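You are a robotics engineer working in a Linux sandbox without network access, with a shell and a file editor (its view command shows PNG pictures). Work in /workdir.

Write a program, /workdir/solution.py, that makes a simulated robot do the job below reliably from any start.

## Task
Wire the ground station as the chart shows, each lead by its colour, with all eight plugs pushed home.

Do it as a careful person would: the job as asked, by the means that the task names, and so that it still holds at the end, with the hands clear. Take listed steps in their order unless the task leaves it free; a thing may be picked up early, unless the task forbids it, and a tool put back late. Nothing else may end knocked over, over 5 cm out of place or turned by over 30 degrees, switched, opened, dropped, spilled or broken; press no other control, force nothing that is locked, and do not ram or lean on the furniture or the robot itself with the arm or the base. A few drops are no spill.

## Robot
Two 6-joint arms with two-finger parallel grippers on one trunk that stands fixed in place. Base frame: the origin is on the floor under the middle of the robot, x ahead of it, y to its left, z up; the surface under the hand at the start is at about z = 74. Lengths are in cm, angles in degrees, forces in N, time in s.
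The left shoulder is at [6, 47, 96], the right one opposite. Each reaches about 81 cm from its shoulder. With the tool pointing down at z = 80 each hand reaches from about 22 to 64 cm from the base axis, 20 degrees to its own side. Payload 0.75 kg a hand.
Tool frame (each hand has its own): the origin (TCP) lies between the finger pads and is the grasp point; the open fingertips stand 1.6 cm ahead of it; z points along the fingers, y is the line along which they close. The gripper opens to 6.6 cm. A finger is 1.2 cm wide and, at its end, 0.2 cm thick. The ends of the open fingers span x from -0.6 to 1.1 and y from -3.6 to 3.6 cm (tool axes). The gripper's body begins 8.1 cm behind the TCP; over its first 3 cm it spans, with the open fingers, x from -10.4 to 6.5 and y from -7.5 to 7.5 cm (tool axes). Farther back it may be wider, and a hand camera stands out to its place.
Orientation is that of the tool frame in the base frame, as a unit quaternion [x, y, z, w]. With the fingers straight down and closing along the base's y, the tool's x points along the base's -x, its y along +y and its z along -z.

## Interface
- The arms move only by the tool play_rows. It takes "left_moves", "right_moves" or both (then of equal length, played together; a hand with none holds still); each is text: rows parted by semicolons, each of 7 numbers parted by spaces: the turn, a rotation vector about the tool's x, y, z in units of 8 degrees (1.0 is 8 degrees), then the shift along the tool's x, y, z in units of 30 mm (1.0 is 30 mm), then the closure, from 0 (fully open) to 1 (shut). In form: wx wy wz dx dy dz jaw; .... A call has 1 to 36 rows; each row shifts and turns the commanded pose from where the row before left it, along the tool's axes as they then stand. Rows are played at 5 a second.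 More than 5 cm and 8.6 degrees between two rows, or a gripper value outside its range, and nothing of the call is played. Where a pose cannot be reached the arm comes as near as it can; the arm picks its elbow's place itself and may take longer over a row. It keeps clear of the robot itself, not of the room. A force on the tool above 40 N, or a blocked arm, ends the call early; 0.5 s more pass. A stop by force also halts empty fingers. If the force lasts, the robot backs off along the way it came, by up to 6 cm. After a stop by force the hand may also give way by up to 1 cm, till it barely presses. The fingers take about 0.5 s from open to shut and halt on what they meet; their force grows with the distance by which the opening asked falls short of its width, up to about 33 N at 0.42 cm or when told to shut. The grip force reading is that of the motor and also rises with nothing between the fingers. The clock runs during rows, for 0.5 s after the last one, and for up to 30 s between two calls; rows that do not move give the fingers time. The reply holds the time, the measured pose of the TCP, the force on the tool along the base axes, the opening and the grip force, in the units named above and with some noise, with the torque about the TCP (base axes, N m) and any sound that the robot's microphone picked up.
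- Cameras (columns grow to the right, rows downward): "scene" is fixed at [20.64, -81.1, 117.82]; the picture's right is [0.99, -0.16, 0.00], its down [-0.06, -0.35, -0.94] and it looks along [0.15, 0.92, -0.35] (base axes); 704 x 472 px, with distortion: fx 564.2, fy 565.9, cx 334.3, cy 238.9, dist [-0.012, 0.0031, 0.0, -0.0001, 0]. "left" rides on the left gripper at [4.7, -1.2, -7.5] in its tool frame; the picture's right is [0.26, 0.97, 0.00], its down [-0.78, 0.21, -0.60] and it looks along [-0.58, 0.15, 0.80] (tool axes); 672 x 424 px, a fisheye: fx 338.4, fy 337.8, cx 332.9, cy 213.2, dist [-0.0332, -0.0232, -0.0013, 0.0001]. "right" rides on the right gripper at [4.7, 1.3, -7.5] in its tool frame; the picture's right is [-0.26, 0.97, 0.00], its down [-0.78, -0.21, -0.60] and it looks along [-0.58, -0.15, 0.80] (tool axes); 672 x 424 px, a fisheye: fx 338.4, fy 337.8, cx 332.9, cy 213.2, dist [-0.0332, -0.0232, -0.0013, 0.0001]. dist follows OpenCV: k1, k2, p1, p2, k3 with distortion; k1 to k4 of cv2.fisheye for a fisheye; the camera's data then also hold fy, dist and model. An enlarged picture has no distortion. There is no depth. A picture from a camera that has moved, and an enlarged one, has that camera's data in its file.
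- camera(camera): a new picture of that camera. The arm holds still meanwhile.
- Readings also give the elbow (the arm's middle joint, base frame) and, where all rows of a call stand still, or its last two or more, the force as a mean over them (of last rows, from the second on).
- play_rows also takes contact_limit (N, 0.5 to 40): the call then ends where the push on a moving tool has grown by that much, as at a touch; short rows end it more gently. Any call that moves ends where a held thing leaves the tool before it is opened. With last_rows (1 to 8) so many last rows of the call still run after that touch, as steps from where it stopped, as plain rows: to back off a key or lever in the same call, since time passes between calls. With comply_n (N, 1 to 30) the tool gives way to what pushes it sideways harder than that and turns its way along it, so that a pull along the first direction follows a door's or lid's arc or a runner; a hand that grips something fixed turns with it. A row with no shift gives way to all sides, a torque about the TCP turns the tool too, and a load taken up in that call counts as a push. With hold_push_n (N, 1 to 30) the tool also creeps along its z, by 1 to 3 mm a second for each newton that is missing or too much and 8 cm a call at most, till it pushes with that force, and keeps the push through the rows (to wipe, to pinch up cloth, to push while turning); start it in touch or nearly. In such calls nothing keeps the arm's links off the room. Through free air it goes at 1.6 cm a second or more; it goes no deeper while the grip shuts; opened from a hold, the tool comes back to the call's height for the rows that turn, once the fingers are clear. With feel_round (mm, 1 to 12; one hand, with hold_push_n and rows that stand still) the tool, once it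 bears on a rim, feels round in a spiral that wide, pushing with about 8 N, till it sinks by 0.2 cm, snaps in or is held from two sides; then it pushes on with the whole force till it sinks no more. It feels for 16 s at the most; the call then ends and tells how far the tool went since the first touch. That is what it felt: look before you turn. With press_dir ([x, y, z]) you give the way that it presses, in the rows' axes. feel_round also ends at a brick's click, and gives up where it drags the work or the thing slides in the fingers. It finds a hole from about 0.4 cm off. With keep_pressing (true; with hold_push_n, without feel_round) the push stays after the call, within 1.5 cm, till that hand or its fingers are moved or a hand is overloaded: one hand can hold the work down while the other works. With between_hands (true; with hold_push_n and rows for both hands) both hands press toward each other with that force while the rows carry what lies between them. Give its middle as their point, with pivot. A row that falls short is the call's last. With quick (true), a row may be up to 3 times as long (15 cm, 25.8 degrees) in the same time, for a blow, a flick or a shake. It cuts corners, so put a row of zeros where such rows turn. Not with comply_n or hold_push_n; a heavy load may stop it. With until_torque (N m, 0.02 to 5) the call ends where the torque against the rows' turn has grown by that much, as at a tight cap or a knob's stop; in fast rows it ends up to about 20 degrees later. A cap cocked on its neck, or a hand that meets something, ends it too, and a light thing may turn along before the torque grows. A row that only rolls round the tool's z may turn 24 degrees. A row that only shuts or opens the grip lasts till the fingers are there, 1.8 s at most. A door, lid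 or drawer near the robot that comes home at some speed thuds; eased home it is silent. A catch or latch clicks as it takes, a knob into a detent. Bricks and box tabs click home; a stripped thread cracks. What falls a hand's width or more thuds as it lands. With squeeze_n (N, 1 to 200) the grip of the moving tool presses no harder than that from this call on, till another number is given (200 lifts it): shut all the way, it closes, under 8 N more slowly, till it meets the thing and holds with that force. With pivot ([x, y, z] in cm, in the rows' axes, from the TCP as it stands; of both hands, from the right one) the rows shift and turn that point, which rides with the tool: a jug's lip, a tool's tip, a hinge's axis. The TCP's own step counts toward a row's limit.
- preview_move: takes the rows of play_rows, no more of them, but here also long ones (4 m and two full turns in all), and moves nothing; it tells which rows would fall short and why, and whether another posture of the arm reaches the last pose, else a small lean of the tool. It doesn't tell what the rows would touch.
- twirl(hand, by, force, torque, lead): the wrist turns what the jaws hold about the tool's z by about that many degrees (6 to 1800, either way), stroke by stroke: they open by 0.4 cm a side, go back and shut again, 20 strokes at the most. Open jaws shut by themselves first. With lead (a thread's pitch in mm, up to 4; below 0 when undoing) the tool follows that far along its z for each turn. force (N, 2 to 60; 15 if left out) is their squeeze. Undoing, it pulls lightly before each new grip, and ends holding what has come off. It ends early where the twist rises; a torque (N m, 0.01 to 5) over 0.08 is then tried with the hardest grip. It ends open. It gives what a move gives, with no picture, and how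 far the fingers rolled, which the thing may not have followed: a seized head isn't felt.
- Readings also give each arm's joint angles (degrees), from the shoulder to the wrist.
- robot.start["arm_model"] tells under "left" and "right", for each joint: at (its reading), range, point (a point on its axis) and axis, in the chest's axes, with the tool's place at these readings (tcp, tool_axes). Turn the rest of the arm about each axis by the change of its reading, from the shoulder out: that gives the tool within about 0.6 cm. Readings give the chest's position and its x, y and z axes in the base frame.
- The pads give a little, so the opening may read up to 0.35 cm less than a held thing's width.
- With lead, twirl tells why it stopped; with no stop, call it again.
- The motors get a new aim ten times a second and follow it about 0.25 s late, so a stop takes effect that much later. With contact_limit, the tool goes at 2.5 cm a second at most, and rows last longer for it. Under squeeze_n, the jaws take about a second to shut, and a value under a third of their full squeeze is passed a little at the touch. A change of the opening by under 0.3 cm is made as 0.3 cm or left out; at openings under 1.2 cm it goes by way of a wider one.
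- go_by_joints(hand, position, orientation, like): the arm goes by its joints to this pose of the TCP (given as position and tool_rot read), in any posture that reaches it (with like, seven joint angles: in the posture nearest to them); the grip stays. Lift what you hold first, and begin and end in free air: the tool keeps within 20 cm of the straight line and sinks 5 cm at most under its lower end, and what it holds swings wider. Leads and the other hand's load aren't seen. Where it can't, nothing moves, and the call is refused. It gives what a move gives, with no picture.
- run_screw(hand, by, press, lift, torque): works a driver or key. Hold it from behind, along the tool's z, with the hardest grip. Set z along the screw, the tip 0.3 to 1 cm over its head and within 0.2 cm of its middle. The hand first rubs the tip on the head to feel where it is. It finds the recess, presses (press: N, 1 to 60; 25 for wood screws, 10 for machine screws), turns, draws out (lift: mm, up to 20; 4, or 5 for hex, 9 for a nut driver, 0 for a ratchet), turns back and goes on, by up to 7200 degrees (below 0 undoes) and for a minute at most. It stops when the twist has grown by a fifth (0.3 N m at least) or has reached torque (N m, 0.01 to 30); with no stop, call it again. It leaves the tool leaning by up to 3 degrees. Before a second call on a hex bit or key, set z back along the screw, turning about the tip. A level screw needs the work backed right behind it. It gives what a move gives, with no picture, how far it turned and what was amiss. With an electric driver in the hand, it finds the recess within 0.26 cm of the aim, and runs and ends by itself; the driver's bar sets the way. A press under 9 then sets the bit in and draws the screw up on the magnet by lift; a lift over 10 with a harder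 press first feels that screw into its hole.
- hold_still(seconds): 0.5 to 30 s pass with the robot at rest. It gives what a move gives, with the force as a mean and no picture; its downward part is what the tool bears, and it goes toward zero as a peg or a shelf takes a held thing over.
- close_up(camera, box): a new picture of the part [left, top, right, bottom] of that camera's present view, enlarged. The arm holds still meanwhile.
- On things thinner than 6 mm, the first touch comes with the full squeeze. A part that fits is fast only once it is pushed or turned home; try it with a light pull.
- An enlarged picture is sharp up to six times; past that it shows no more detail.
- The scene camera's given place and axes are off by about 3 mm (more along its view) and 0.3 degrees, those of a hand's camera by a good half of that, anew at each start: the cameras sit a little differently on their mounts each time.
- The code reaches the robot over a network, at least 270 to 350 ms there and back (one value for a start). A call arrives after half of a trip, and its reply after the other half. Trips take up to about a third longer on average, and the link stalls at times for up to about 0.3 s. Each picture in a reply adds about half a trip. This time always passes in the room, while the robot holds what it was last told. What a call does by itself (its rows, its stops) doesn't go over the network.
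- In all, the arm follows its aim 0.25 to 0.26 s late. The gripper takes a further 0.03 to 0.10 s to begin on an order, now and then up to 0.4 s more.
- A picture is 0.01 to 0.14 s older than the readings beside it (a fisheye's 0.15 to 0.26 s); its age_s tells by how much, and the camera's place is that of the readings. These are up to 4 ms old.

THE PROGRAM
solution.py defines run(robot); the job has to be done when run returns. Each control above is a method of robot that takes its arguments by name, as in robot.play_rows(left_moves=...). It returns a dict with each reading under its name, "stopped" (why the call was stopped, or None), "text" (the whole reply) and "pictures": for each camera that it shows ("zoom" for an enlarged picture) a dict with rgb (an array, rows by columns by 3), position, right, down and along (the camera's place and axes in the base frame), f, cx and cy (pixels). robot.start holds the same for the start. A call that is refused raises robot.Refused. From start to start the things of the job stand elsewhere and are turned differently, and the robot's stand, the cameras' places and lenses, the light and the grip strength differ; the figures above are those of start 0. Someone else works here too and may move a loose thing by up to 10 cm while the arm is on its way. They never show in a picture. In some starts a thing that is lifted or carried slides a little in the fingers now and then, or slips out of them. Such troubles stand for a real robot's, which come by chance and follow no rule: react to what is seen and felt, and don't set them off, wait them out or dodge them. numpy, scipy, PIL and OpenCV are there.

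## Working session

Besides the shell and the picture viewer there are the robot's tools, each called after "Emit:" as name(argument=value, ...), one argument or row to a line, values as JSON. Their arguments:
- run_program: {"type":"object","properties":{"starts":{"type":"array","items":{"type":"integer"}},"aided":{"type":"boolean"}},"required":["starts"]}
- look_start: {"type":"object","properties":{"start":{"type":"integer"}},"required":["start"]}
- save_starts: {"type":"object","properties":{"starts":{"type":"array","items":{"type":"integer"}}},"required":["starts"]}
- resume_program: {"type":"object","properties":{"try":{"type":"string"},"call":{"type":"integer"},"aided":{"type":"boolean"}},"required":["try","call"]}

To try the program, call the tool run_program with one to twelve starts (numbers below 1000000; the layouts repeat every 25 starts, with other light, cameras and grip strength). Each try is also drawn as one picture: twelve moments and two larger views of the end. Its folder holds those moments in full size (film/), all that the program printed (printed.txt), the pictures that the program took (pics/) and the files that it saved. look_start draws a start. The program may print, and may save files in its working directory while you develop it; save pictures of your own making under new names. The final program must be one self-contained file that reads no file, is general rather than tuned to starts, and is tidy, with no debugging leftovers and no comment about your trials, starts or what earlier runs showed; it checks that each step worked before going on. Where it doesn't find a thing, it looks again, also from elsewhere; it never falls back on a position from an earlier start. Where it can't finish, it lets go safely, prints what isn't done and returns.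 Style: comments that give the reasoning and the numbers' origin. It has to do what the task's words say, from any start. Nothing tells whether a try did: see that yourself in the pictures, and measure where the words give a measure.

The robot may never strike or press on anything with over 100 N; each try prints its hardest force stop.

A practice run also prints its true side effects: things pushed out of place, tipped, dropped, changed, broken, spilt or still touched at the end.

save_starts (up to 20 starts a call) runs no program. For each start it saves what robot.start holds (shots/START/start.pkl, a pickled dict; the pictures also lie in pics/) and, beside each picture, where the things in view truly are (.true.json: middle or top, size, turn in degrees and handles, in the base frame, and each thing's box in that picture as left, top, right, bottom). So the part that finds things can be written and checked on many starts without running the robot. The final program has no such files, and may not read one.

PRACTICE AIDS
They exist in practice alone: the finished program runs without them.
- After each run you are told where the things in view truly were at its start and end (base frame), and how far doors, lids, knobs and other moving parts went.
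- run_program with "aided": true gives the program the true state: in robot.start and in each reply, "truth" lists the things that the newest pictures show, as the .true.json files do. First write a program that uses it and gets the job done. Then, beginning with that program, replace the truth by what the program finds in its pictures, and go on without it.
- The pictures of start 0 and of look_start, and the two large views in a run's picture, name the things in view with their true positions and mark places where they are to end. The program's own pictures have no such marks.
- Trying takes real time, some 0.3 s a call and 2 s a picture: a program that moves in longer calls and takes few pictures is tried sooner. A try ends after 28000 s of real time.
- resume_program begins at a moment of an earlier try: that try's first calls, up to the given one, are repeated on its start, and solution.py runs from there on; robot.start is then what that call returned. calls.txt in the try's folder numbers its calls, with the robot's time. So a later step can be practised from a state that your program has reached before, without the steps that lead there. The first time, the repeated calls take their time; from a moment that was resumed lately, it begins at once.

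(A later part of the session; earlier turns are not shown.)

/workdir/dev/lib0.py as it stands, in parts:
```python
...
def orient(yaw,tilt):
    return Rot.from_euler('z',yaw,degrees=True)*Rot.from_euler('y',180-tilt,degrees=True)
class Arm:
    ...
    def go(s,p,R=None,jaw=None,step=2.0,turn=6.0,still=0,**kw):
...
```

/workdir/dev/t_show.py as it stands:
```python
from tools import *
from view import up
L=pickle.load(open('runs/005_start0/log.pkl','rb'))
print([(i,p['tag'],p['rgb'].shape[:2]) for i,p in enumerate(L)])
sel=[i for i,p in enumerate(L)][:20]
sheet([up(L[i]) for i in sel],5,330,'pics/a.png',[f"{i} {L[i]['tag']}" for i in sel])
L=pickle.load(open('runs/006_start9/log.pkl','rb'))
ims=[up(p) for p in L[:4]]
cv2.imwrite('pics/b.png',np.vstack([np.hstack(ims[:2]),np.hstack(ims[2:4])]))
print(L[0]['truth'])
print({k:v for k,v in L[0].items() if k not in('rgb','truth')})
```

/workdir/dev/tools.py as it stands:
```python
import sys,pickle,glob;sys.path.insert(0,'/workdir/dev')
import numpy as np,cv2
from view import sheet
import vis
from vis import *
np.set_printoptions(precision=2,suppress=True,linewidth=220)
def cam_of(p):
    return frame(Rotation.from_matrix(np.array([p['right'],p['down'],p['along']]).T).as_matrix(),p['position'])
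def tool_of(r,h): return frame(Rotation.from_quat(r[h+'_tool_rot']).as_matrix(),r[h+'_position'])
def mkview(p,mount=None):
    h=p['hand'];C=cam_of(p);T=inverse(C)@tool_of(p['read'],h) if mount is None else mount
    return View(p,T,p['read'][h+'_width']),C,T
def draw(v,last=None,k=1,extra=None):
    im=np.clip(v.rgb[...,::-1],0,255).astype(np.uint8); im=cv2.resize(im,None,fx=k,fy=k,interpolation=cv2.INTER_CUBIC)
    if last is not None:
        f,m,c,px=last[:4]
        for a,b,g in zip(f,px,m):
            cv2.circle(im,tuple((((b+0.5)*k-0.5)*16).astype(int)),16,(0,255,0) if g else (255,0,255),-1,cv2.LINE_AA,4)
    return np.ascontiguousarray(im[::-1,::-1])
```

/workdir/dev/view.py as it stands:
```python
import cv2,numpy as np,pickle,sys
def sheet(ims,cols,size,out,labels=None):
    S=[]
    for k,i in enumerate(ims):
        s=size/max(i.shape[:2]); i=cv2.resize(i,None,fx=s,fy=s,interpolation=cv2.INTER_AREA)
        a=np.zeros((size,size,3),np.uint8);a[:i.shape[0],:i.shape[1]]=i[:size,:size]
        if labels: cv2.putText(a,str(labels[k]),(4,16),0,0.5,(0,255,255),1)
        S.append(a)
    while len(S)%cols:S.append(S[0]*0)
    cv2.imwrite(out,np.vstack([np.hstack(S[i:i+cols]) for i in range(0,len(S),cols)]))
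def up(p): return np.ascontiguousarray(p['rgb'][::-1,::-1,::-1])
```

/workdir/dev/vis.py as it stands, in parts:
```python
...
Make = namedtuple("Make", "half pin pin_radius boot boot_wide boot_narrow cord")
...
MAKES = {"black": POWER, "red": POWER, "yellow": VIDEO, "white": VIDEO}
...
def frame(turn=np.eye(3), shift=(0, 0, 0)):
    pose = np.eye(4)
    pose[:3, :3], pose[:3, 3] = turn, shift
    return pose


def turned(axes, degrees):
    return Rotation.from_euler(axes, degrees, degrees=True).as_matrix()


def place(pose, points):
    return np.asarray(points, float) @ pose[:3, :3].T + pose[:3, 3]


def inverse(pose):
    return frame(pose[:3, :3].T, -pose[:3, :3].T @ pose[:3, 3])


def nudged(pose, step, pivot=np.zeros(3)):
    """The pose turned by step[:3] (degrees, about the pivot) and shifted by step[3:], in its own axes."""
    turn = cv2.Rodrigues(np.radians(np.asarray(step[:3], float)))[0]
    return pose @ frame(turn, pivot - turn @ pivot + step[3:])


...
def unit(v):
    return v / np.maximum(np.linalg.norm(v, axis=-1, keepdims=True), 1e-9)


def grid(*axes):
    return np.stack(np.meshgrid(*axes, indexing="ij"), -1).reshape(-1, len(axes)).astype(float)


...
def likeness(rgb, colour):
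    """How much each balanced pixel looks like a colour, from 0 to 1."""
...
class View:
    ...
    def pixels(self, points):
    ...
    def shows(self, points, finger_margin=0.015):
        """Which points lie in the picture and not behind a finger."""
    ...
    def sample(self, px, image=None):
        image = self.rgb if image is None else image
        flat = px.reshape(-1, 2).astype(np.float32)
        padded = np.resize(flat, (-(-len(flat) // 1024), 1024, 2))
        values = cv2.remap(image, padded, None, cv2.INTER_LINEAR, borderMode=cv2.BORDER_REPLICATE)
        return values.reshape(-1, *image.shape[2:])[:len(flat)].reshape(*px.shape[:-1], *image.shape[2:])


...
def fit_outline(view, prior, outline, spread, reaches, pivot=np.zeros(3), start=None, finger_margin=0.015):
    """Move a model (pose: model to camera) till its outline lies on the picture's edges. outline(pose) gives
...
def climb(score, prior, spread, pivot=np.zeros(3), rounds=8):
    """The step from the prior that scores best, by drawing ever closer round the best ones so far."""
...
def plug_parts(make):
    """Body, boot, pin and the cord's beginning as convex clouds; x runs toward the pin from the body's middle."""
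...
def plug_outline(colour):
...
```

View /workdir/pics/a.png

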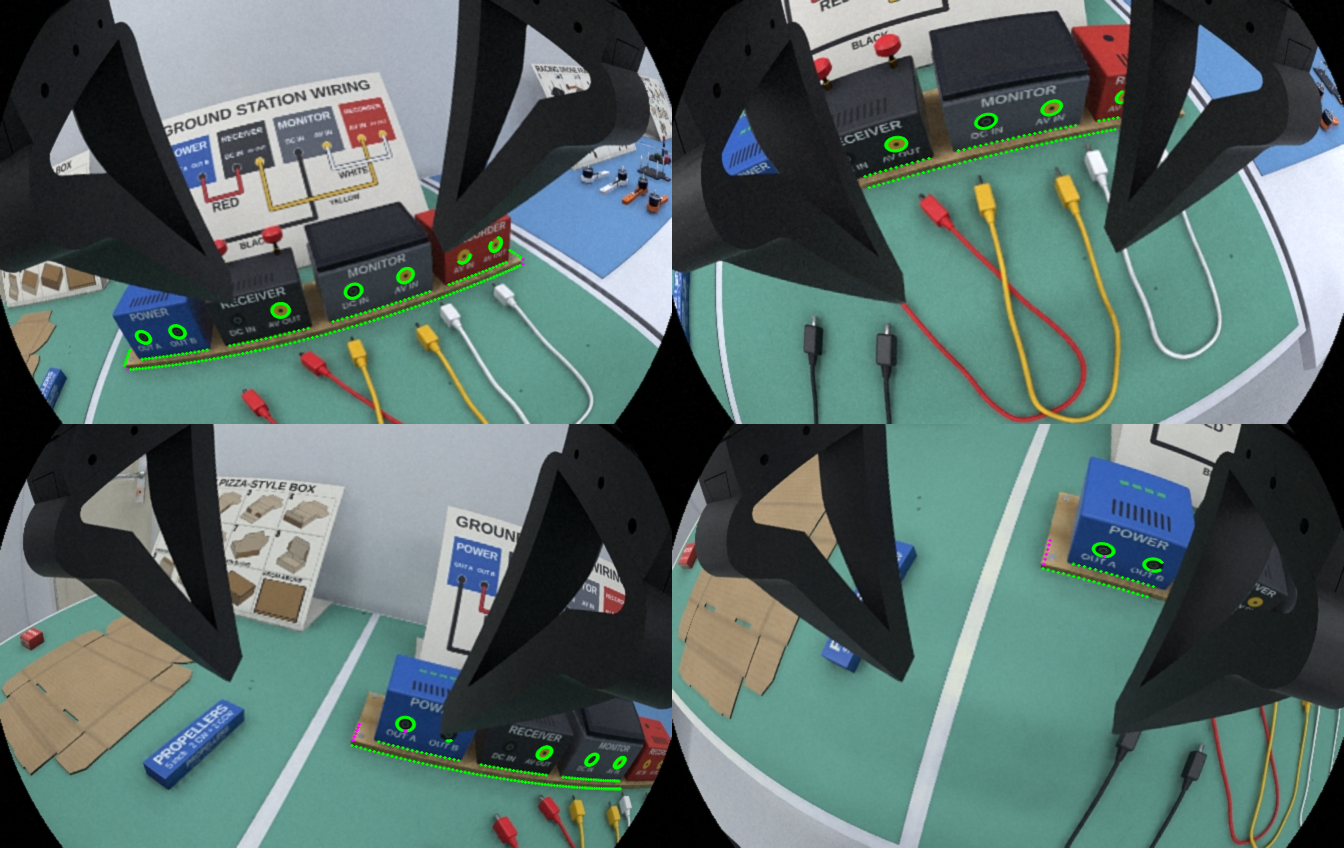

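View /workdir/pics/b.png

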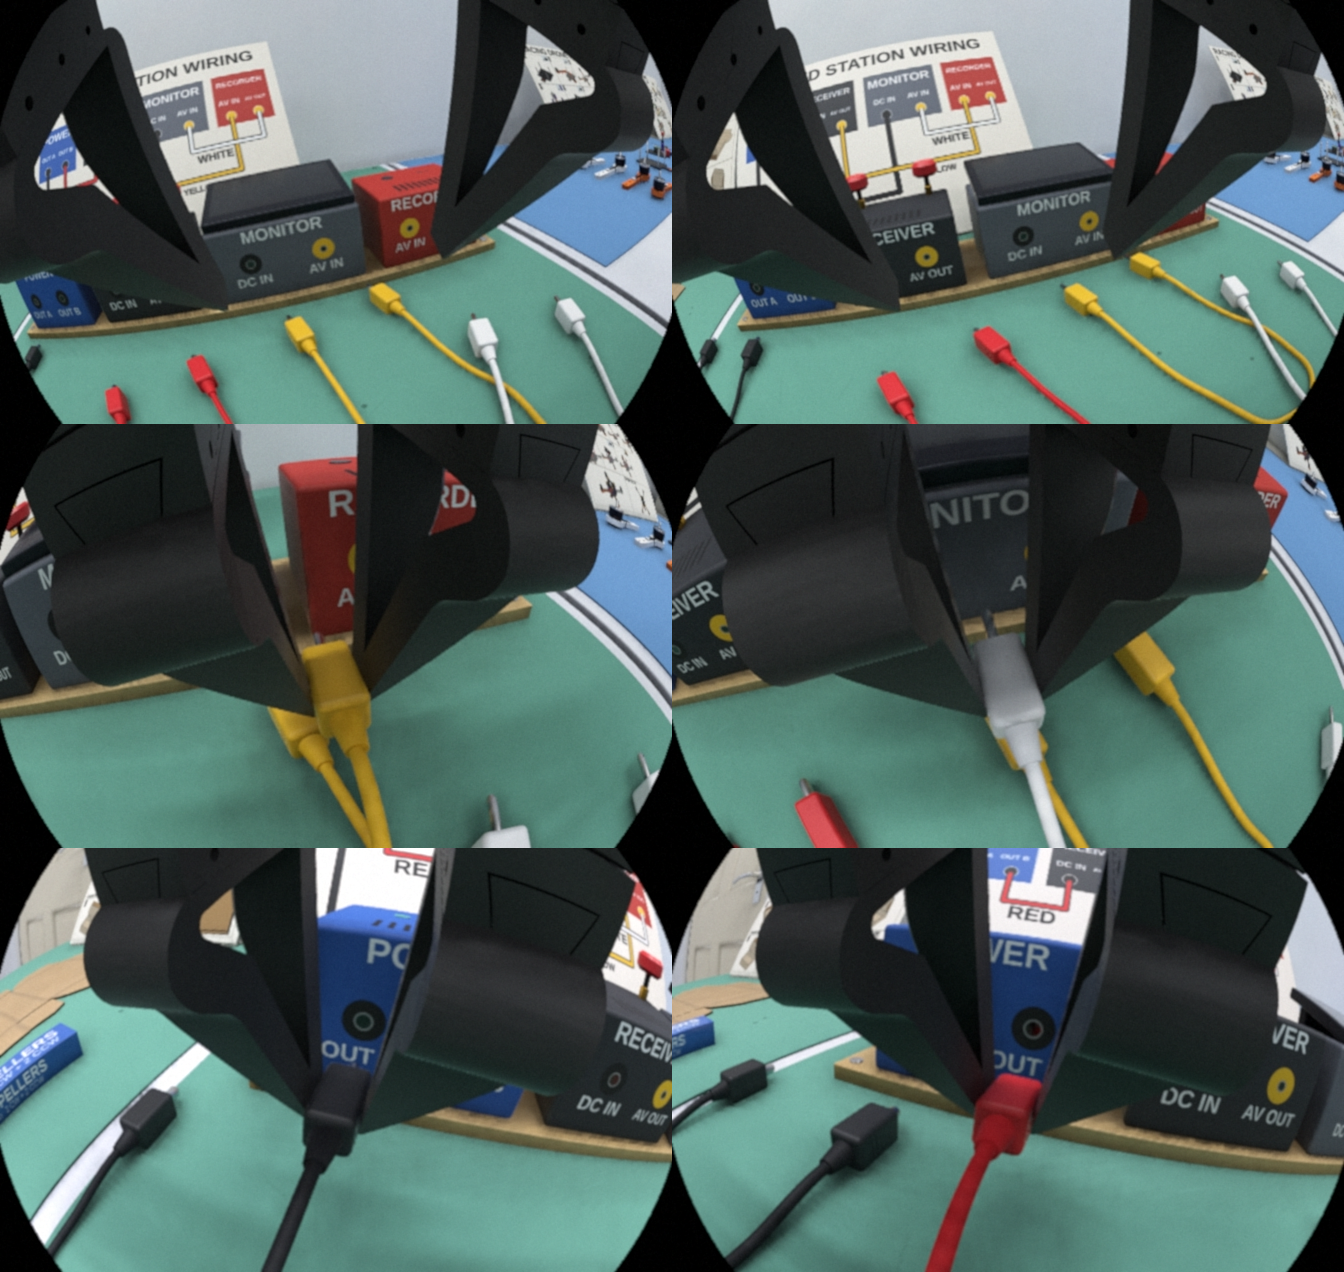

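```bash
cd /workdir && echo $PYTHONPATH; python dev/t_show.py
```

```text
[(0, 'far', (424, 672)), (1, 'far', (672, 672)), (2, 'far', (672, 672)), (3, 'far', (672, 672)), (4, 'far', (424, 672)), (5, 'far', (672, 672)), (6, 'far', (672, 672)), (7, 'far', (672, 672)), (8, 'hover', (424, 672)), (9, 'hover', (672, 672)), (10, 'down', (672, 672)), (11, 'shut', (672, 672)), (12, 'lift', (672, 672)), (13, 'front', (424, 672)), (14, 'front', (672, 672)), (15, 'hover', (424, 672)), (16, 'hover', (672, 672)), (17, 'down', (672, 672)), (18, 'shut', (672, 672)), (19, 'lift', (672, 672)), (20, 'front', (424, 672)), (21, 'front', (672, 672)), (22, 'hover', (424, 672)), (23, 'hover', (672, 672)), (24, 'down', (672, 672)), (25, 'shut', (672, 672)), (26, 'lift', (672, 672)), (27, 'front', (424, 672)), (28, 'front', (672, 672)), (29, 'hover', (424, 672)), (30, 'hover', (672, 672)), (31, 'down', (672, 672)), (32, 'shut', (672, 672)), (33, 'lift', (672, 672)), (34, 'front', (424, 672)), (35, 'front', (672, 672))]
[{'name': 'power lead', 'centre': [28.8, -6.8, 74.3], 'corners': [[37.8, -2.6, 74.7], [22.5, -4.1, 74.2], [22.1, -9.8, 74.2], [38.2, -9.8, 74.7]], 'top_z': 74.7}, {'name': 'power plug', 'centre': [40.0, -2.5, 74.7], 'size': [1.4, 1.4, 4.4], 'yaw': -86.0, 'tilt': 90, 'foot_top_z': [74.0, 75.4]}, {'name': 'power plug', 'centre': [40.5, -9.7, 74.7], 'size': [1.4, 1.4, 4.4], 'yaw': -86.0, 'tilt': 90, 'foot_top_z': [74.0, 75.4]}, {'name': 'power lead', 'centre': [27.9, -4.0, 74.4], 'corners': [[36.5, 0.8, 74.7], [20.7, -2.5, 74.3], [21.4, -7.5, 74.6], [37.6, -6.4, 74.7]], 'top_z': 74.7}, {'name': 'power plug', 'centre': [38.8, 1.0, 74.7], 'size': [1.4, 1.4, 4.4], 'yaw': -83.0, 'tilt': 90, 'foot_top_z': [74.0, 75.4]}, {'name': 'power plug', 'centre': [39.8, -6.1, 74.7], 'size': [1.4, 1.4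, 4.4], 'yaw': -83.0, 'tilt': 90, 'foot_top_z': [74.0, 75.4]}, {'name': 'video lead', 'centre': [28.6, -25.5, 74.3], 'corners': [[37.0, -20.8, 74.7], [21.6, -23.8, 74.2], [22.0, -28.7, 74.2], [38.4, -27.0, 74.7]], 'top_z': 74.7}, {'name': 'video plug', 'centre': [39.4, -20.2, 74.7], 'size': [1.4, 1.4, 4.8], 'yaw': -76.0, 'tilt': 90, 'foot_top_z': [74.0, 75.4]}, {'name': 'video plug', 'centre': [40.9, -26.6, 74.7], 'size': [1.4, 1.4, 4.8], 'yaw': -80.0, 'tilt': 90, 'foot_top_z': [74.0, 75.4]}, {'name': 'video lead', 'centre': [29.0, -38.1, 74.3], 'corners': [[38.0, -35.3, 74.7], [22.0, -35.9, 74.2], [22.2, -41.0, 74.2], [38.4, -40.6, 74.7]], 'top_z': 74.7}, {'name': 'video plug', 'centre': [40.5, -35.3, 74.7], 'size': [1.4, 1.4, 4.8], 'yaw': -89.0, 'tilt': 90, 'foot_top_z': [74.0, 75.4]}, {'name': 'video plug', 'centre': [40.9, -40.6, 74.7], 'size': [1.4, 1.4, 4.8], 'yaw': -90.0, 'tilt': 90, 'foot_top_z': [74.0, 75.4]}, {'name': 'brown pizza-style box right front ear', 'centre': [32.6, 36.4, 74.1], 'handles': [[30.3, 36.9, 74.1]], 'moves': 'turns', 'axis': [0.0, 1.0, 0.0], 'pivot': [35.5, 36.4, 74.1], 'now': -0.0, 'shut_open': [90.0, 0.0]}, {'name': 'propeller carton', 'centre': [42.0, 26.0, 74.9], 'size': [13.2, 3.2, 1.8], 'yaw': -6.0, 'tilt': 0, 'foot_top_z': [74.0, 75.8]}, {'name': 'brown pizza-style box right side', 'centre': [41.8, 36.4, 74.1], 'moves': 'turns', 'axis': [-1.0, 0.0, 0.0], 'pivot': [41.8, 38.9, 74.1], 'now': 0.0, 'shut_open': [90.0, 0.0]}, {'name': 'brown pizza-style box wall top', 'centre': [30.0, 47.5, 74.1], 'moves': 'turns', 'axis': [0.0, 1.0, 0.0], 'pivot': [30.4, 47.5, 74.1], 'now': -0.0, 'shut_open': [90.0, 0.0]}]
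{'position': array([ 26.89, -14.27,  99.29]), 'right': array([0.21, 0.97, 0.13]), 'down': array([ 0.29, -0.19,  0.94]), 'along': array([ 0.93, -0.16, -0.32]), 'f': 338.4, 'cx': 332.9, 'cy': 213.2, 'fy': 337.8, 'dist': array([-0.03, -0.02, -0.  ,  0.  ]), 'model': 'fisheye', 'age_s': 0.232, 'tag': 'station', 'hand': 'right', 'read': {'stopped': None, 'text': "t: 8.4\nleft_position: [30.05, 31.92, 99.89]\nleft_tool_rot: [0.002, 1.0, -0.004, -0.003]\nleft_ft_force: [4.3, -4.4, 0.8]\nleft_mean force: [4.46, -4.41, 0.43]\nleft_moment: [0.04, -0.06, 0.07]\nleft_width: 6.6\nleft_grip_force: 0.0\nleft_joint angles: [31.7, -12.8, 0.0, 115.7, 0.6, 77.1, 31.1]\nleft_elbow: [5.29, 47.39, 126.6]\nright_position: [35.03, -15.56, 95.78]\nright_tool_rot: [-0.002, 0.954, -0.008, 0.301]\nright_ft_force: [-3.6, -6.5, 0.4]\nright_mean force: [-3.07, -6.65, -0.07]\nright_moment: [-0.11, 0.11, -0.02]\nright_width: 6.6\nright_grip_force: 0.0\nright_joint angles: [61.0, 6.3, 0.0, 109.3, -39.1, 53.5, 81.6]\nright_elbow: [10.49, -38.89, 125.2]\nright joints allow a turn about the tool's z of: [90.0, -250.0]\nchest position: [0.01, -0.03, 96.01]\nchest axes: [[1.0, 0.0, 0.0], [0.0, 1.0, 0.0], [0.0, 0.0, 1.0]]", 't': 8.4, 'left_position': [30.05, 31.92, 99.89], 'left_tool_rot': [0.002, 1.0, -0.004, -0.003], 'left_ft_force': [4.3, -4.4, 0.8], 'left_mean force': [4.46, -4.41, 0.43], 'left_moment': [0.04, -0.06, 0.07], 'left_width': 6.6, 'left_grip_force': 0.0, 'left_joint angles': [31.7, -12.8, 0.0, 115.7, 0.6, 77.1, 31.1], 'left_elbow': [5.29, 47.39, 126.6], 'right_position': [35.03, -15.56, 95.78], 'right_tool_rot': [-0.002, 0.954, -0.008, 0.301], 'right_ft_force': [-3.6, -6.5, 0.4], 'right_mean force': [-3.07, -6.65, -0.07], 'right_moment': [-0.11, 0.11, -0.02], 'right_width': 6.6, 'right_grip_force':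 0.0, 'right_joint angles': [61.0, 6.3, 0.0, 109.3, -39.1, 53.5, 81.6], 'right_elbow': [10.49, -38.89, 125.2], "right joints allow a turn about the tool's z of": [90.0, -250.0], 'chest position': [0.01, -0.03, 96.01], 'chest axes': [[1.0, 0.0, 0.0], [0.0, 1.0, 0.0], [0.0, 0.0, 1.0]]}}
```

View /workdir/pics/a.png

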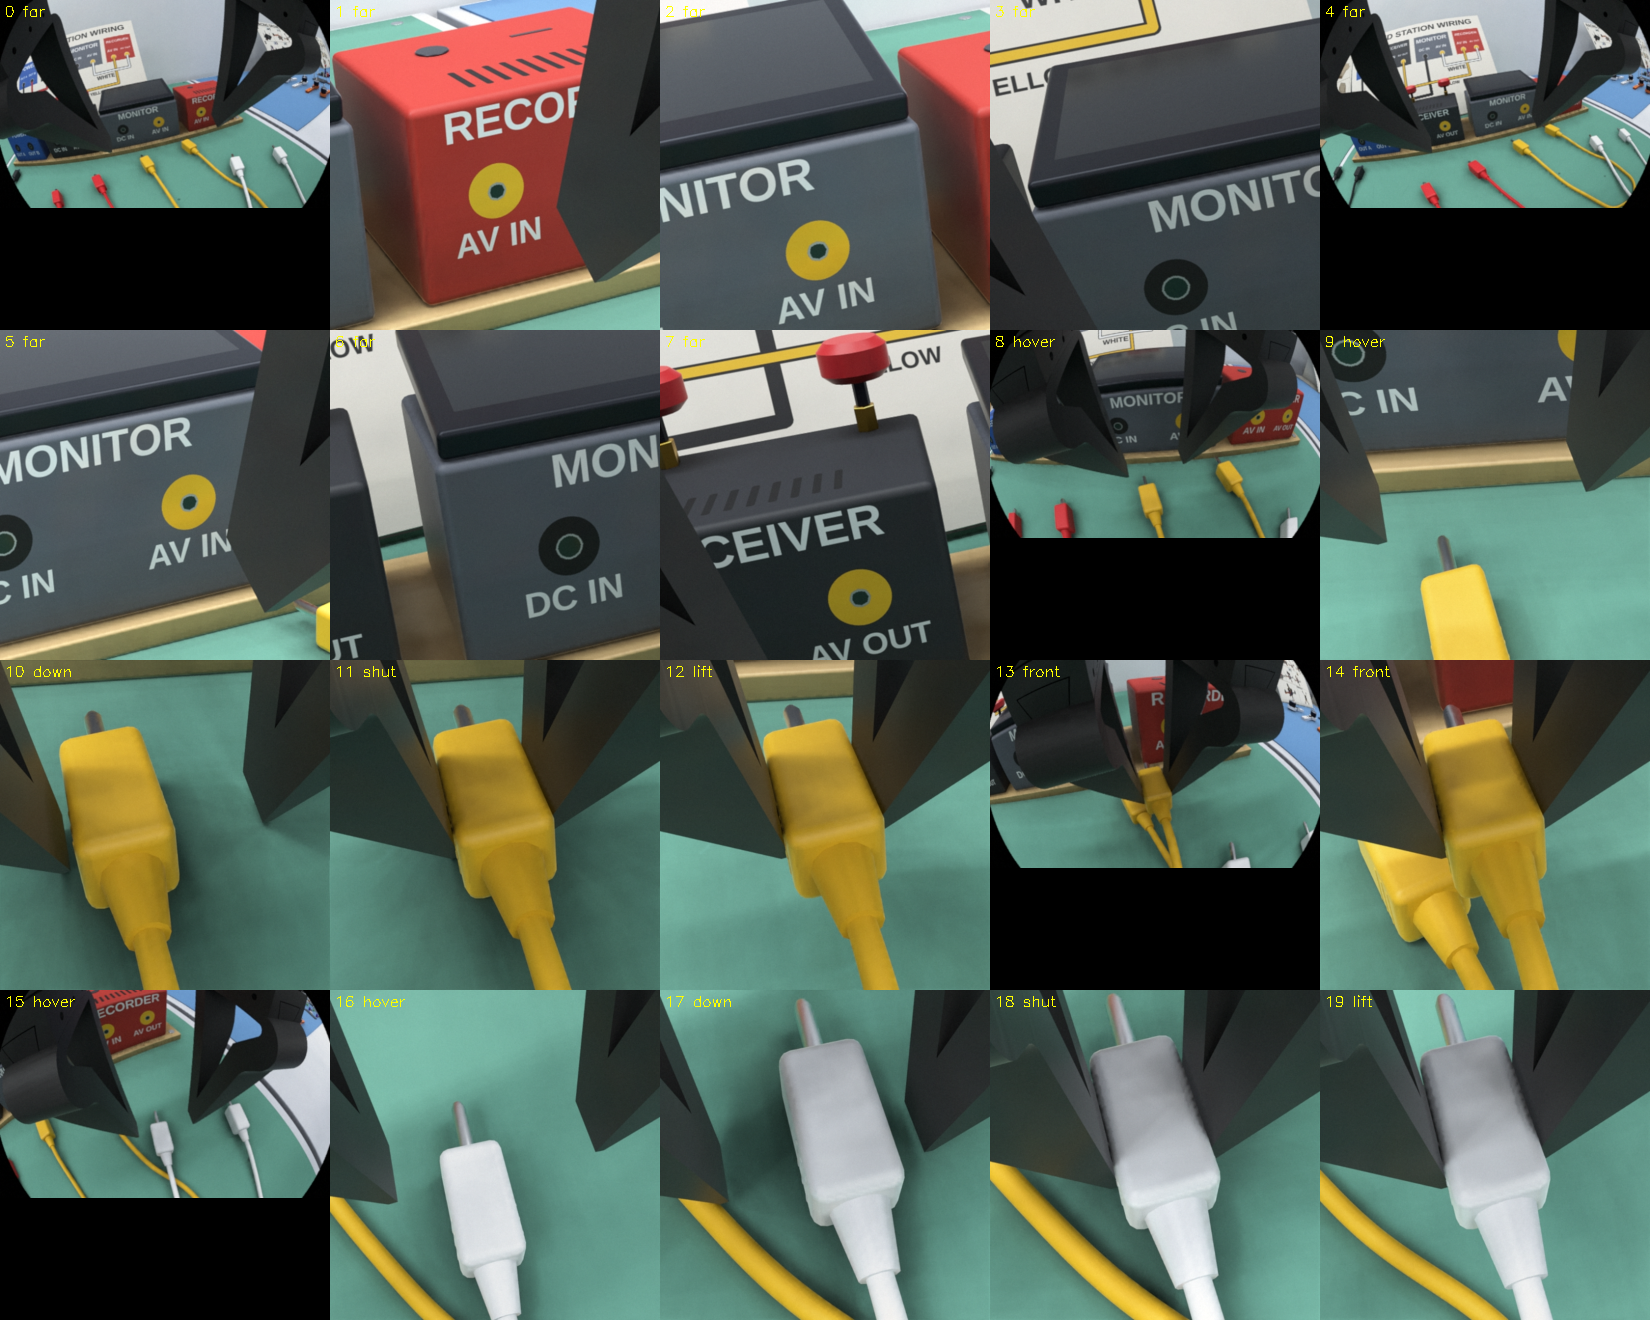

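```bash
cd /workdir && cat > dev/t_plug.py <<'E'
from tools import *
L=pickle.load(open('runs/005_start0/log.pkl','rb'))
ims=[]
cols={9:'yellow',16:'white',23:'black',30:'red'}
def plug_scorer(view,colour,blur):
    m=MAKES[colour]
    like=cv2.GaussianBlur(likeness(view.rgb,colour).astype(np.float32),(0,0),blur)
    ins=np.vstack([grid([-m.half+.15,0,m.half-.15],[-.55,.55],[-.55,.55]),grid([-m.half-.5,-m.half-1],[-.2,.2],[0])])
    out=np.vstack([grid([-m.half+.3,0,m.half-.3],[-1.1,1.1],[0]),grid([m.half+.5],[-.6,.6],[.7]),grid([-m.half-1.0,-m.half-1.5],[-.8,.8],[0])])
    def score(poses):
        t=0
        for pts,s in((ins,1),(out,-1)):
            seen=np.einsum("hij,nj->hni", poses[:, :3, :3], pts) + poses[:, None, :3, 3]
            t=t+s*np.where(view.shows(seen,0),view.sample(view.pixels(seen),like),0.5 if s>0 else 0.2).mean(1)
        return t
    return score
res=[]
for i0,c in cols.items():
    for i in range(i0,i0+4):
        p=L[i];v,C,T=mkview(p);tool=tool_of(p['read'],p['hand'])
        pl=min([t for t in p['truth'] if 'plug' in t['name']],key=lambda t:np.linalg.norm(np.array(t['centre'])-tool[:3,3]))
        m=MAKES[c]
        P=frame(turned('z',pl['yaw']+90),pl['centre'])@frame(shift=[(m.boot-m.pin)/2,0,0])
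        prior=inverse(C)@P
        st=climb(plug_scorer(v,c,6),prior,[2,2,3,.6,.6,.4])
        f=fit_outline(v,prior,plug_outline(c),[4,4,4,1,1,1],(0.3,0.2,0.1,0.06,0.04),start=st,finger_margin=None)
        H=inverse(T)@f.pose
        print(i,c,p['tag'],fit_outline.last[-1],f.shares,'in tool',H[:3,3],H[:3,0])
        ims.append(draw(v,fit_outline.last));res.append((i,c,f.pose))
pickle.dump(res,open('dev/plugposes.pkl','wb'))
sheet(ims,4,420,'pics/a.png')
E
python dev/t_plug.py
```

```text
9 yellow hover [-0.48 -1.4  -0.01 -0.07  0.85  0.18] {'body': (66, 66), 'pin': (14, 29)} in tool [1.51 0.9  5.6 ] [-0.95  0.    0.31]
10 yellow down [ 0.09 -1.46  0.04 -0.23  0.89  0.16] {'body': (73, 102), 'boot': (15, 19), 'pin': (16, 21)} in tool [0.2  0.96 0.99] [-0.95 -0.    0.31]
11 yellow shut [-0.86 -4.47  0.99 -0.54  0.87  0.24] {'body': (59, 104), 'boot': (0, 22), 'pin': (22, 22)} in tool [0.47 0.26 0.81] [-0.96 -0.01  0.27]
12 yellow lift [-1.48 -1.47  0.56 -0.23  0.89  0.16] {'body': (58, 104), 'boot': (17, 21), 'pin': (20, 21)} in tool [0.18 0.22 1.03] [-0.95 -0.01  0.31]
16 white hover [ 1.67 -1.68 -0.52 -0.03  0.56  0.05] {'body': (84, 102), 'boot': (24, 26), 'pin': (19, 32)} in tool [-0.25  0.38  5.32] [-1.   -0.02 -0.04]
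17 white down [ 1.55 -1.99  0.56 -0.21  0.52  0.04] {'body': (84, 102), 'boot': (25, 27), 'pin': (23, 30)} in tool [0.24 0.   1.  ] [-1.   -0.01 -0.03]
18 white shut [ 0.29  3.35 -1.27 -0.16  0.4  -0.64] {'body': (43, 103), 'boot': (24, 27), 'pin': (5, 28)} in tool [0.31 0.16 1.35] [-1.   -0.01  0.06]
19 white lift [-2.54 -6.43 -0.87 -0.17  0.39 -0.76] {'body': (37, 102), 'boot': (22, 29), 'pin': (9, 31)} in tool [0.32 0.11 1.55] [-0.99  0.   -0.12]
23 black hover [ 4.15  1.97 -1.19 -0.1   0.25 -0.22] {'body': (61, 67), 'pin': (5, 21)} in tool [1.86 0.14 5.83] [-0.93 -0.02  0.37]
24 black down [ 2.46  3.31 -0.42 -0.16  0.34  0.1 ] {'body': (30, 100), 'boot': (17, 20), 'pin': (8, 8)} in tool [0.41 0.51 0.88] [-0.92 -0.01  0.4 ]
25 black shut [ 1.36  3.12 -0.5  -0.19  0.36  0.15] {'body': (19, 102), 'boot': (15, 18), 'pin': (8, 8)} in tool [ 0.31 -0.05  0.87] [-0.92 -0.    0.4 ]
26 black lift [ 2.52 -2.75 -1.22 -0.13  0.41 -0.07] {'body': (30, 102), 'boot': (9, 21), 'pin': (0, 16)} in tool [0.27 0.03 1.08] [-0.96 -0.02  0.29]
30 red hover [ 1.73  6.13 -0.41 -0.18  0.71 -0.43] {'body': (26, 26), 'pin': (14, 14)} in tool [3.34 0.66 5.17] [-0.75 -0.    0.66]
31 red down [ 2.56 -1.74 -2.41  0.07  0.7  -0.4 ] {'body': (33, 101), 'boot': (6, 13)} in tool [0.26 0.77 1.21] [-0.83 -0.04  0.55]
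32 red shut [ 0.01  0.5  -1.63 -0.24  0.63 -0.28] {'body': (60, 104), 'boot': (5, 10)} in tool [0.44 0.01 0.92] [-0.81 -0.05  0.59]
33 red lift [ 1.46  0.64 -2.01 -0.09  0.61 -0.31] {'body': (53, 104), 'boot': (6, 10)} in tool [0.35 0.06 1.02] [-0.81 -0.04  0.58]
```

View /workdir/pics/a.png

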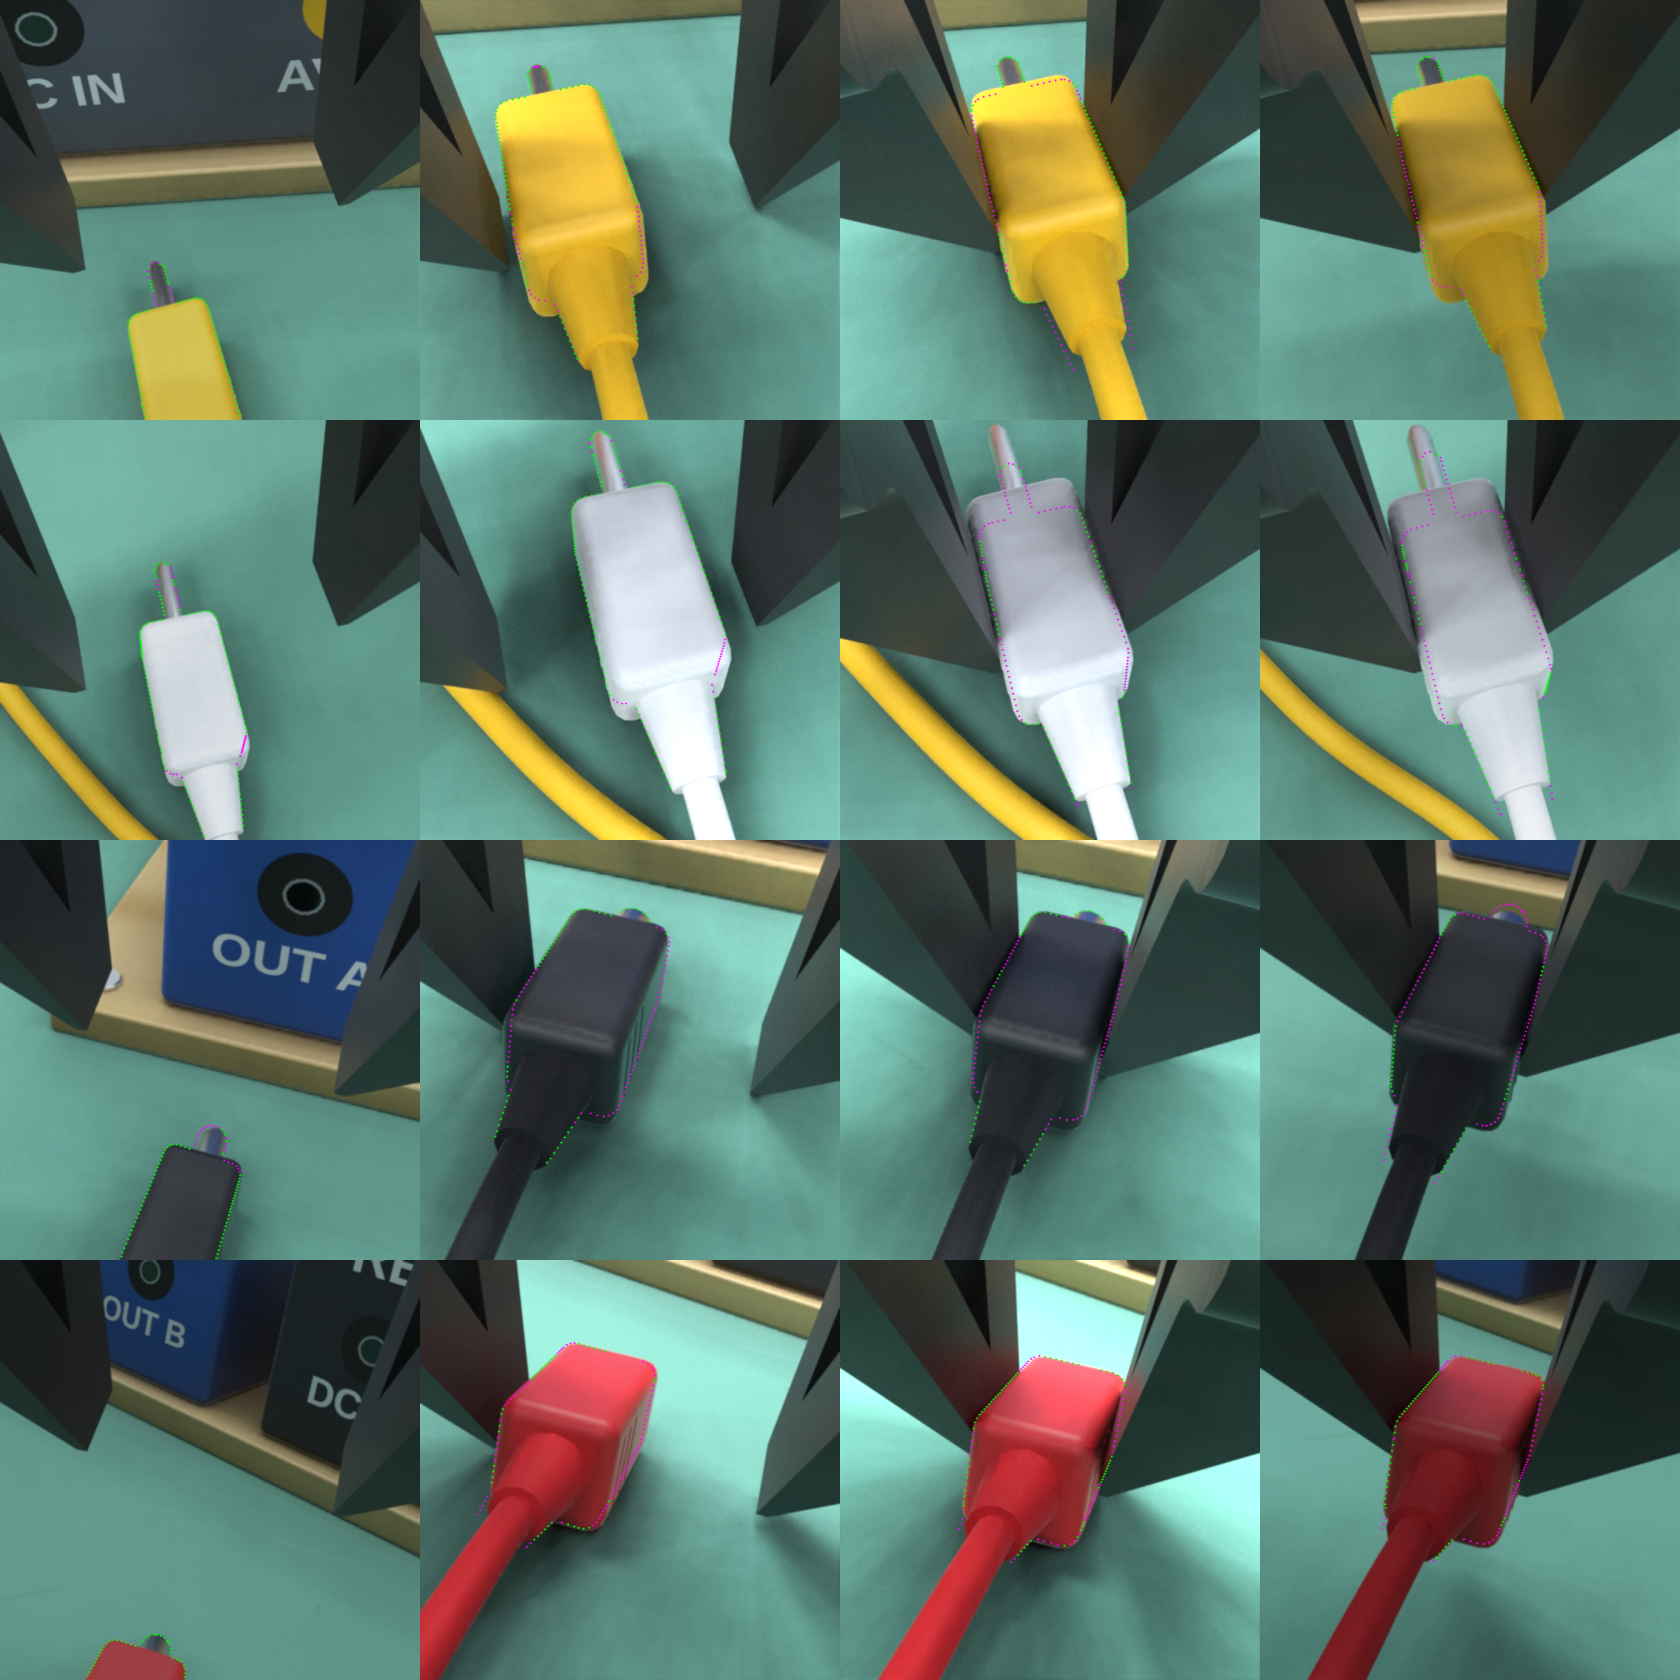

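```bash
cd /workdir && cat > dev/t_plug2.py <<'E'
from tools import *
from scipy.optimize import least_squares
L=pickle.load(open('runs/005_start0/log.pkl','rb'))
res=pickle.load(open('dev/plugposes.pkl','rb'))
def sd(hull,pts):
    h=hull[cv2.convexHull(hull.astype(np.float32),returnPoints=False)[:,0]]
    s=unit(np.roll(h,-1,0)-h);inw=np.stack([-s[:,1],s[:,0]],1)
    return (pts@inw.T-(h*inw).sum(1)).min(1)
def setd(x):
    vis.BODY_ROUND=x[0]
    vis.MAKES['black']=vis.MAKES['red']=Make(*x[1:7],0.2);vis.MAKES['white']=vis.MAKES['yellow']=Make(*x[7:13],0.22)
x=np.array([0.17,1.3,0.9,0.25,1.0,0.48,0.33,1.3,1.3,0.15,1.0,0.48,0.33])
items=[]
for i,c,P in res:
    if L[i]['tag'] in('shut','lift'):
        continue
    v,C,T=mkview(L[i]);items.append([i,c,v,P])
for it,reach in enumerate((0.15,0.12,0.1,0.06,0.05)):
    setd(x);obs=[]
    for k in items:
        f=fit_outline(k[2],k[3],plug_outline(k[1]),[4,4,4,1,1,1],(reach,),finger_margin=None);k[3]=f.pose
        found,m,clear,px,names,_=fit_outline.last;obs.append((found[clear>0.5],names[clear>0.5]))
    def r(z):
        setd(z[:13]);out=[]
        for j,k in enumerate(items):
            P=nudged(k[3],z[13+6*j:19+6*j]);parts=plug_parts(vis.MAKES[k[1]])
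            for n in('body','boot','pin'):
                q=obs[j][0][obs[j][1]==n]
                if len(q):out.append(sd(k[2].pixels(place(P,parts[n])),q))
        out.append((z[:13]-x)/0.2);out.append(z[13:]/np.tile([3,3,3,1,1,1],len(items)))
        return np.concatenate(out)
    s=least_squares(r,np.concatenate([x,np.zeros(6*len(items))]),loss='cauchy',f_scale=1.5,diff_step=None,x_scale=np.concatenate([[0.1]*13,np.tile([1,1,1,.1,.1,.1],len(items))]),max_nfev=12)
    x=s.x[:13]
    for j,k in enumerate(items):k[3]=nudged(k[3],s.x[13+6*j:19+6*j])
    print(np.round(x,3).tolist(),np.median(np.abs(s.fun)))
setd(x);ims=[]
for k in items:
    f=fit_outline(k[2],k[3],plug_outline(k[1]),[4,4,4,1,1,1],(0.05,0.04),finger_margin=None);print(k[0],f.shares)
    ims.append(draw(k[2],fit_outline.last))
sheet(ims,4,450,'pics/a.png')
E
time python dev/t_plug2.py
```

```text
[0.225, 1.313, 0.901, 0.249, 1.014, 0.461, 0.301, 1.302, 1.407, 0.131, 1.014, 0.463, 0.3] 0.30807497235707615
[0.224, 1.333, 0.951, 0.254, 1.037, 0.46, 0.3, 1.301, 1.402, 0.135, 1.014, 0.463, 0.3] 0.2534519428122337
[0.224, 1.342, 0.958, 0.259, 1.04, 0.456, 0.304, 1.302, 1.4, 0.137, 1.014, 0.464, 0.301] 0.23041480780852908
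[0.221, 1.345, 0.966, 0.265, 1.031, 0.456, 0.311, 1.304, 1.401, 0.141, 1.015, 0.465, 0.302] 0.26088208026962434
[0.218, 1.349, 0.97, 0.267, 1.079, 0.465, 0.305, 1.305, 1.4, 0.145, 1.015, 0.466, 0.303] 0.30372645006906396
9 {'body': (67, 67), 'pin': (13, 27)}
10 {'body': (105, 110), 'boot': (14, 14), 'pin': (14, 20)}
16 {'body': (106, 107), 'boot': (20, 20), 'pin': (22, 32)}
17 {'body': (107, 107), 'boot': (21, 21), 'pin': (21, 30)}
23 {'body': (61, 61), 'pin': (12, 20)}
24 {'body': (47, 107), 'boot': (13, 14), 'pin': (7, 7)}
30 {'body': (26, 26), 'pin': (14, 14)}
31 {'body': (73, 113), 'boot': (4, 5)}
real	0m10.956s
user	0m15.506s
sys	0m0.092s
```

View /workdir/pics/a.png

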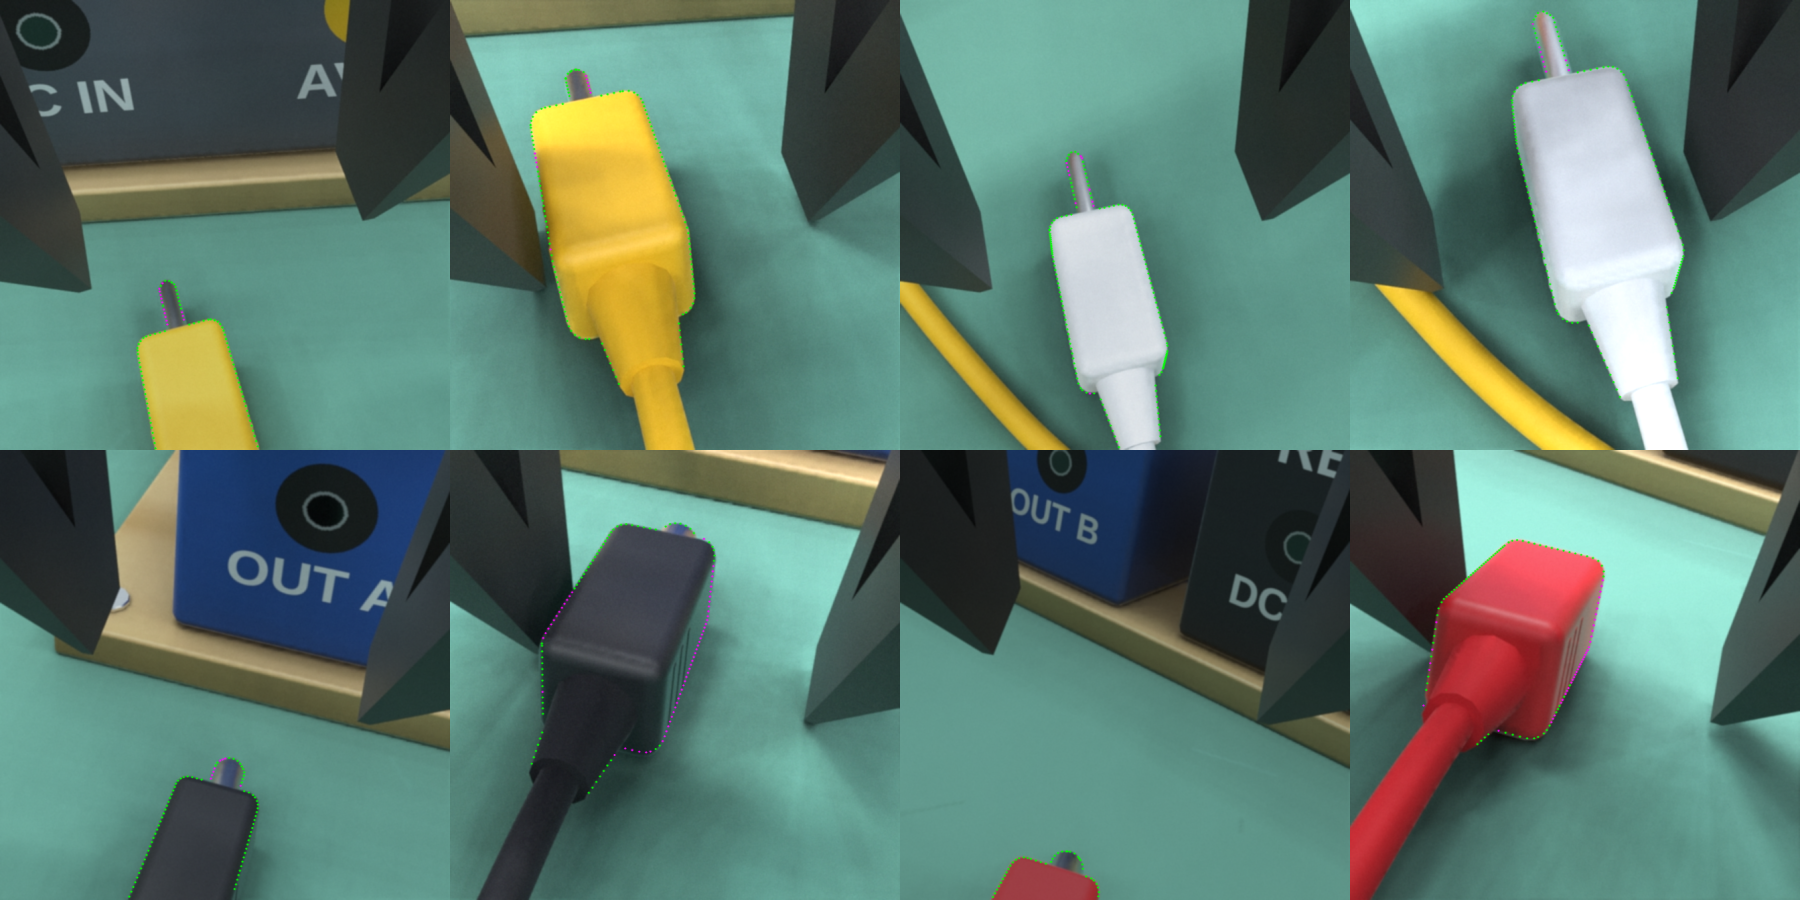

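```bash
cd /workdir && cat > solution.py <<'E'
import sys; sys.path.insert(0,'/workdir/dev')
from lib0 import *
def run(robot):
    log=[]
    rng=np.random.default_rng(1)
    def rec(a,tag,pic=False):
        e={'tag':tag,'hand':a.h,'cmd':(a.p.copy(),a.R.as_matrix()),'read':{k:v for k,v in a.r.items() if k not in('pictures','truth','arm_model')}}
        if pic:
            e.update(list(robot.camera(camera=a.h)['pictures'].values())[0])
        log.append(e)
    R=Arm(robot,'right');L=Arm(robot,'left')
    L.go([30,32,100],orient(0,0))
    c=np.array([43,-15,82.]);R0=orient(0,25)
    R.go(c,R0,still=3);rec(R,'first',True)
    print(robot.preview_move(right_moves='0 0 0 0.1 0 0 0')['text'])
    for i in range(90):
        s=[0.3,0.7,1.5][i%3]
        R.go(c+rng.normal(size=3)*s*[1,1,0.6],Rot.from_rotvec(rng.normal(size=3)*s*1.5,degrees=True)*R0,still=3);rec(R,'rand',i<30)
        if i%10==0:
            for k in range(3):
                R.r=robot.hold_still(seconds=1);rec(R,'hold')
    pickle.dump((log,robot.start['arm_model']),open('log.pkl','wb'))
E
```

```text
(no output)
```

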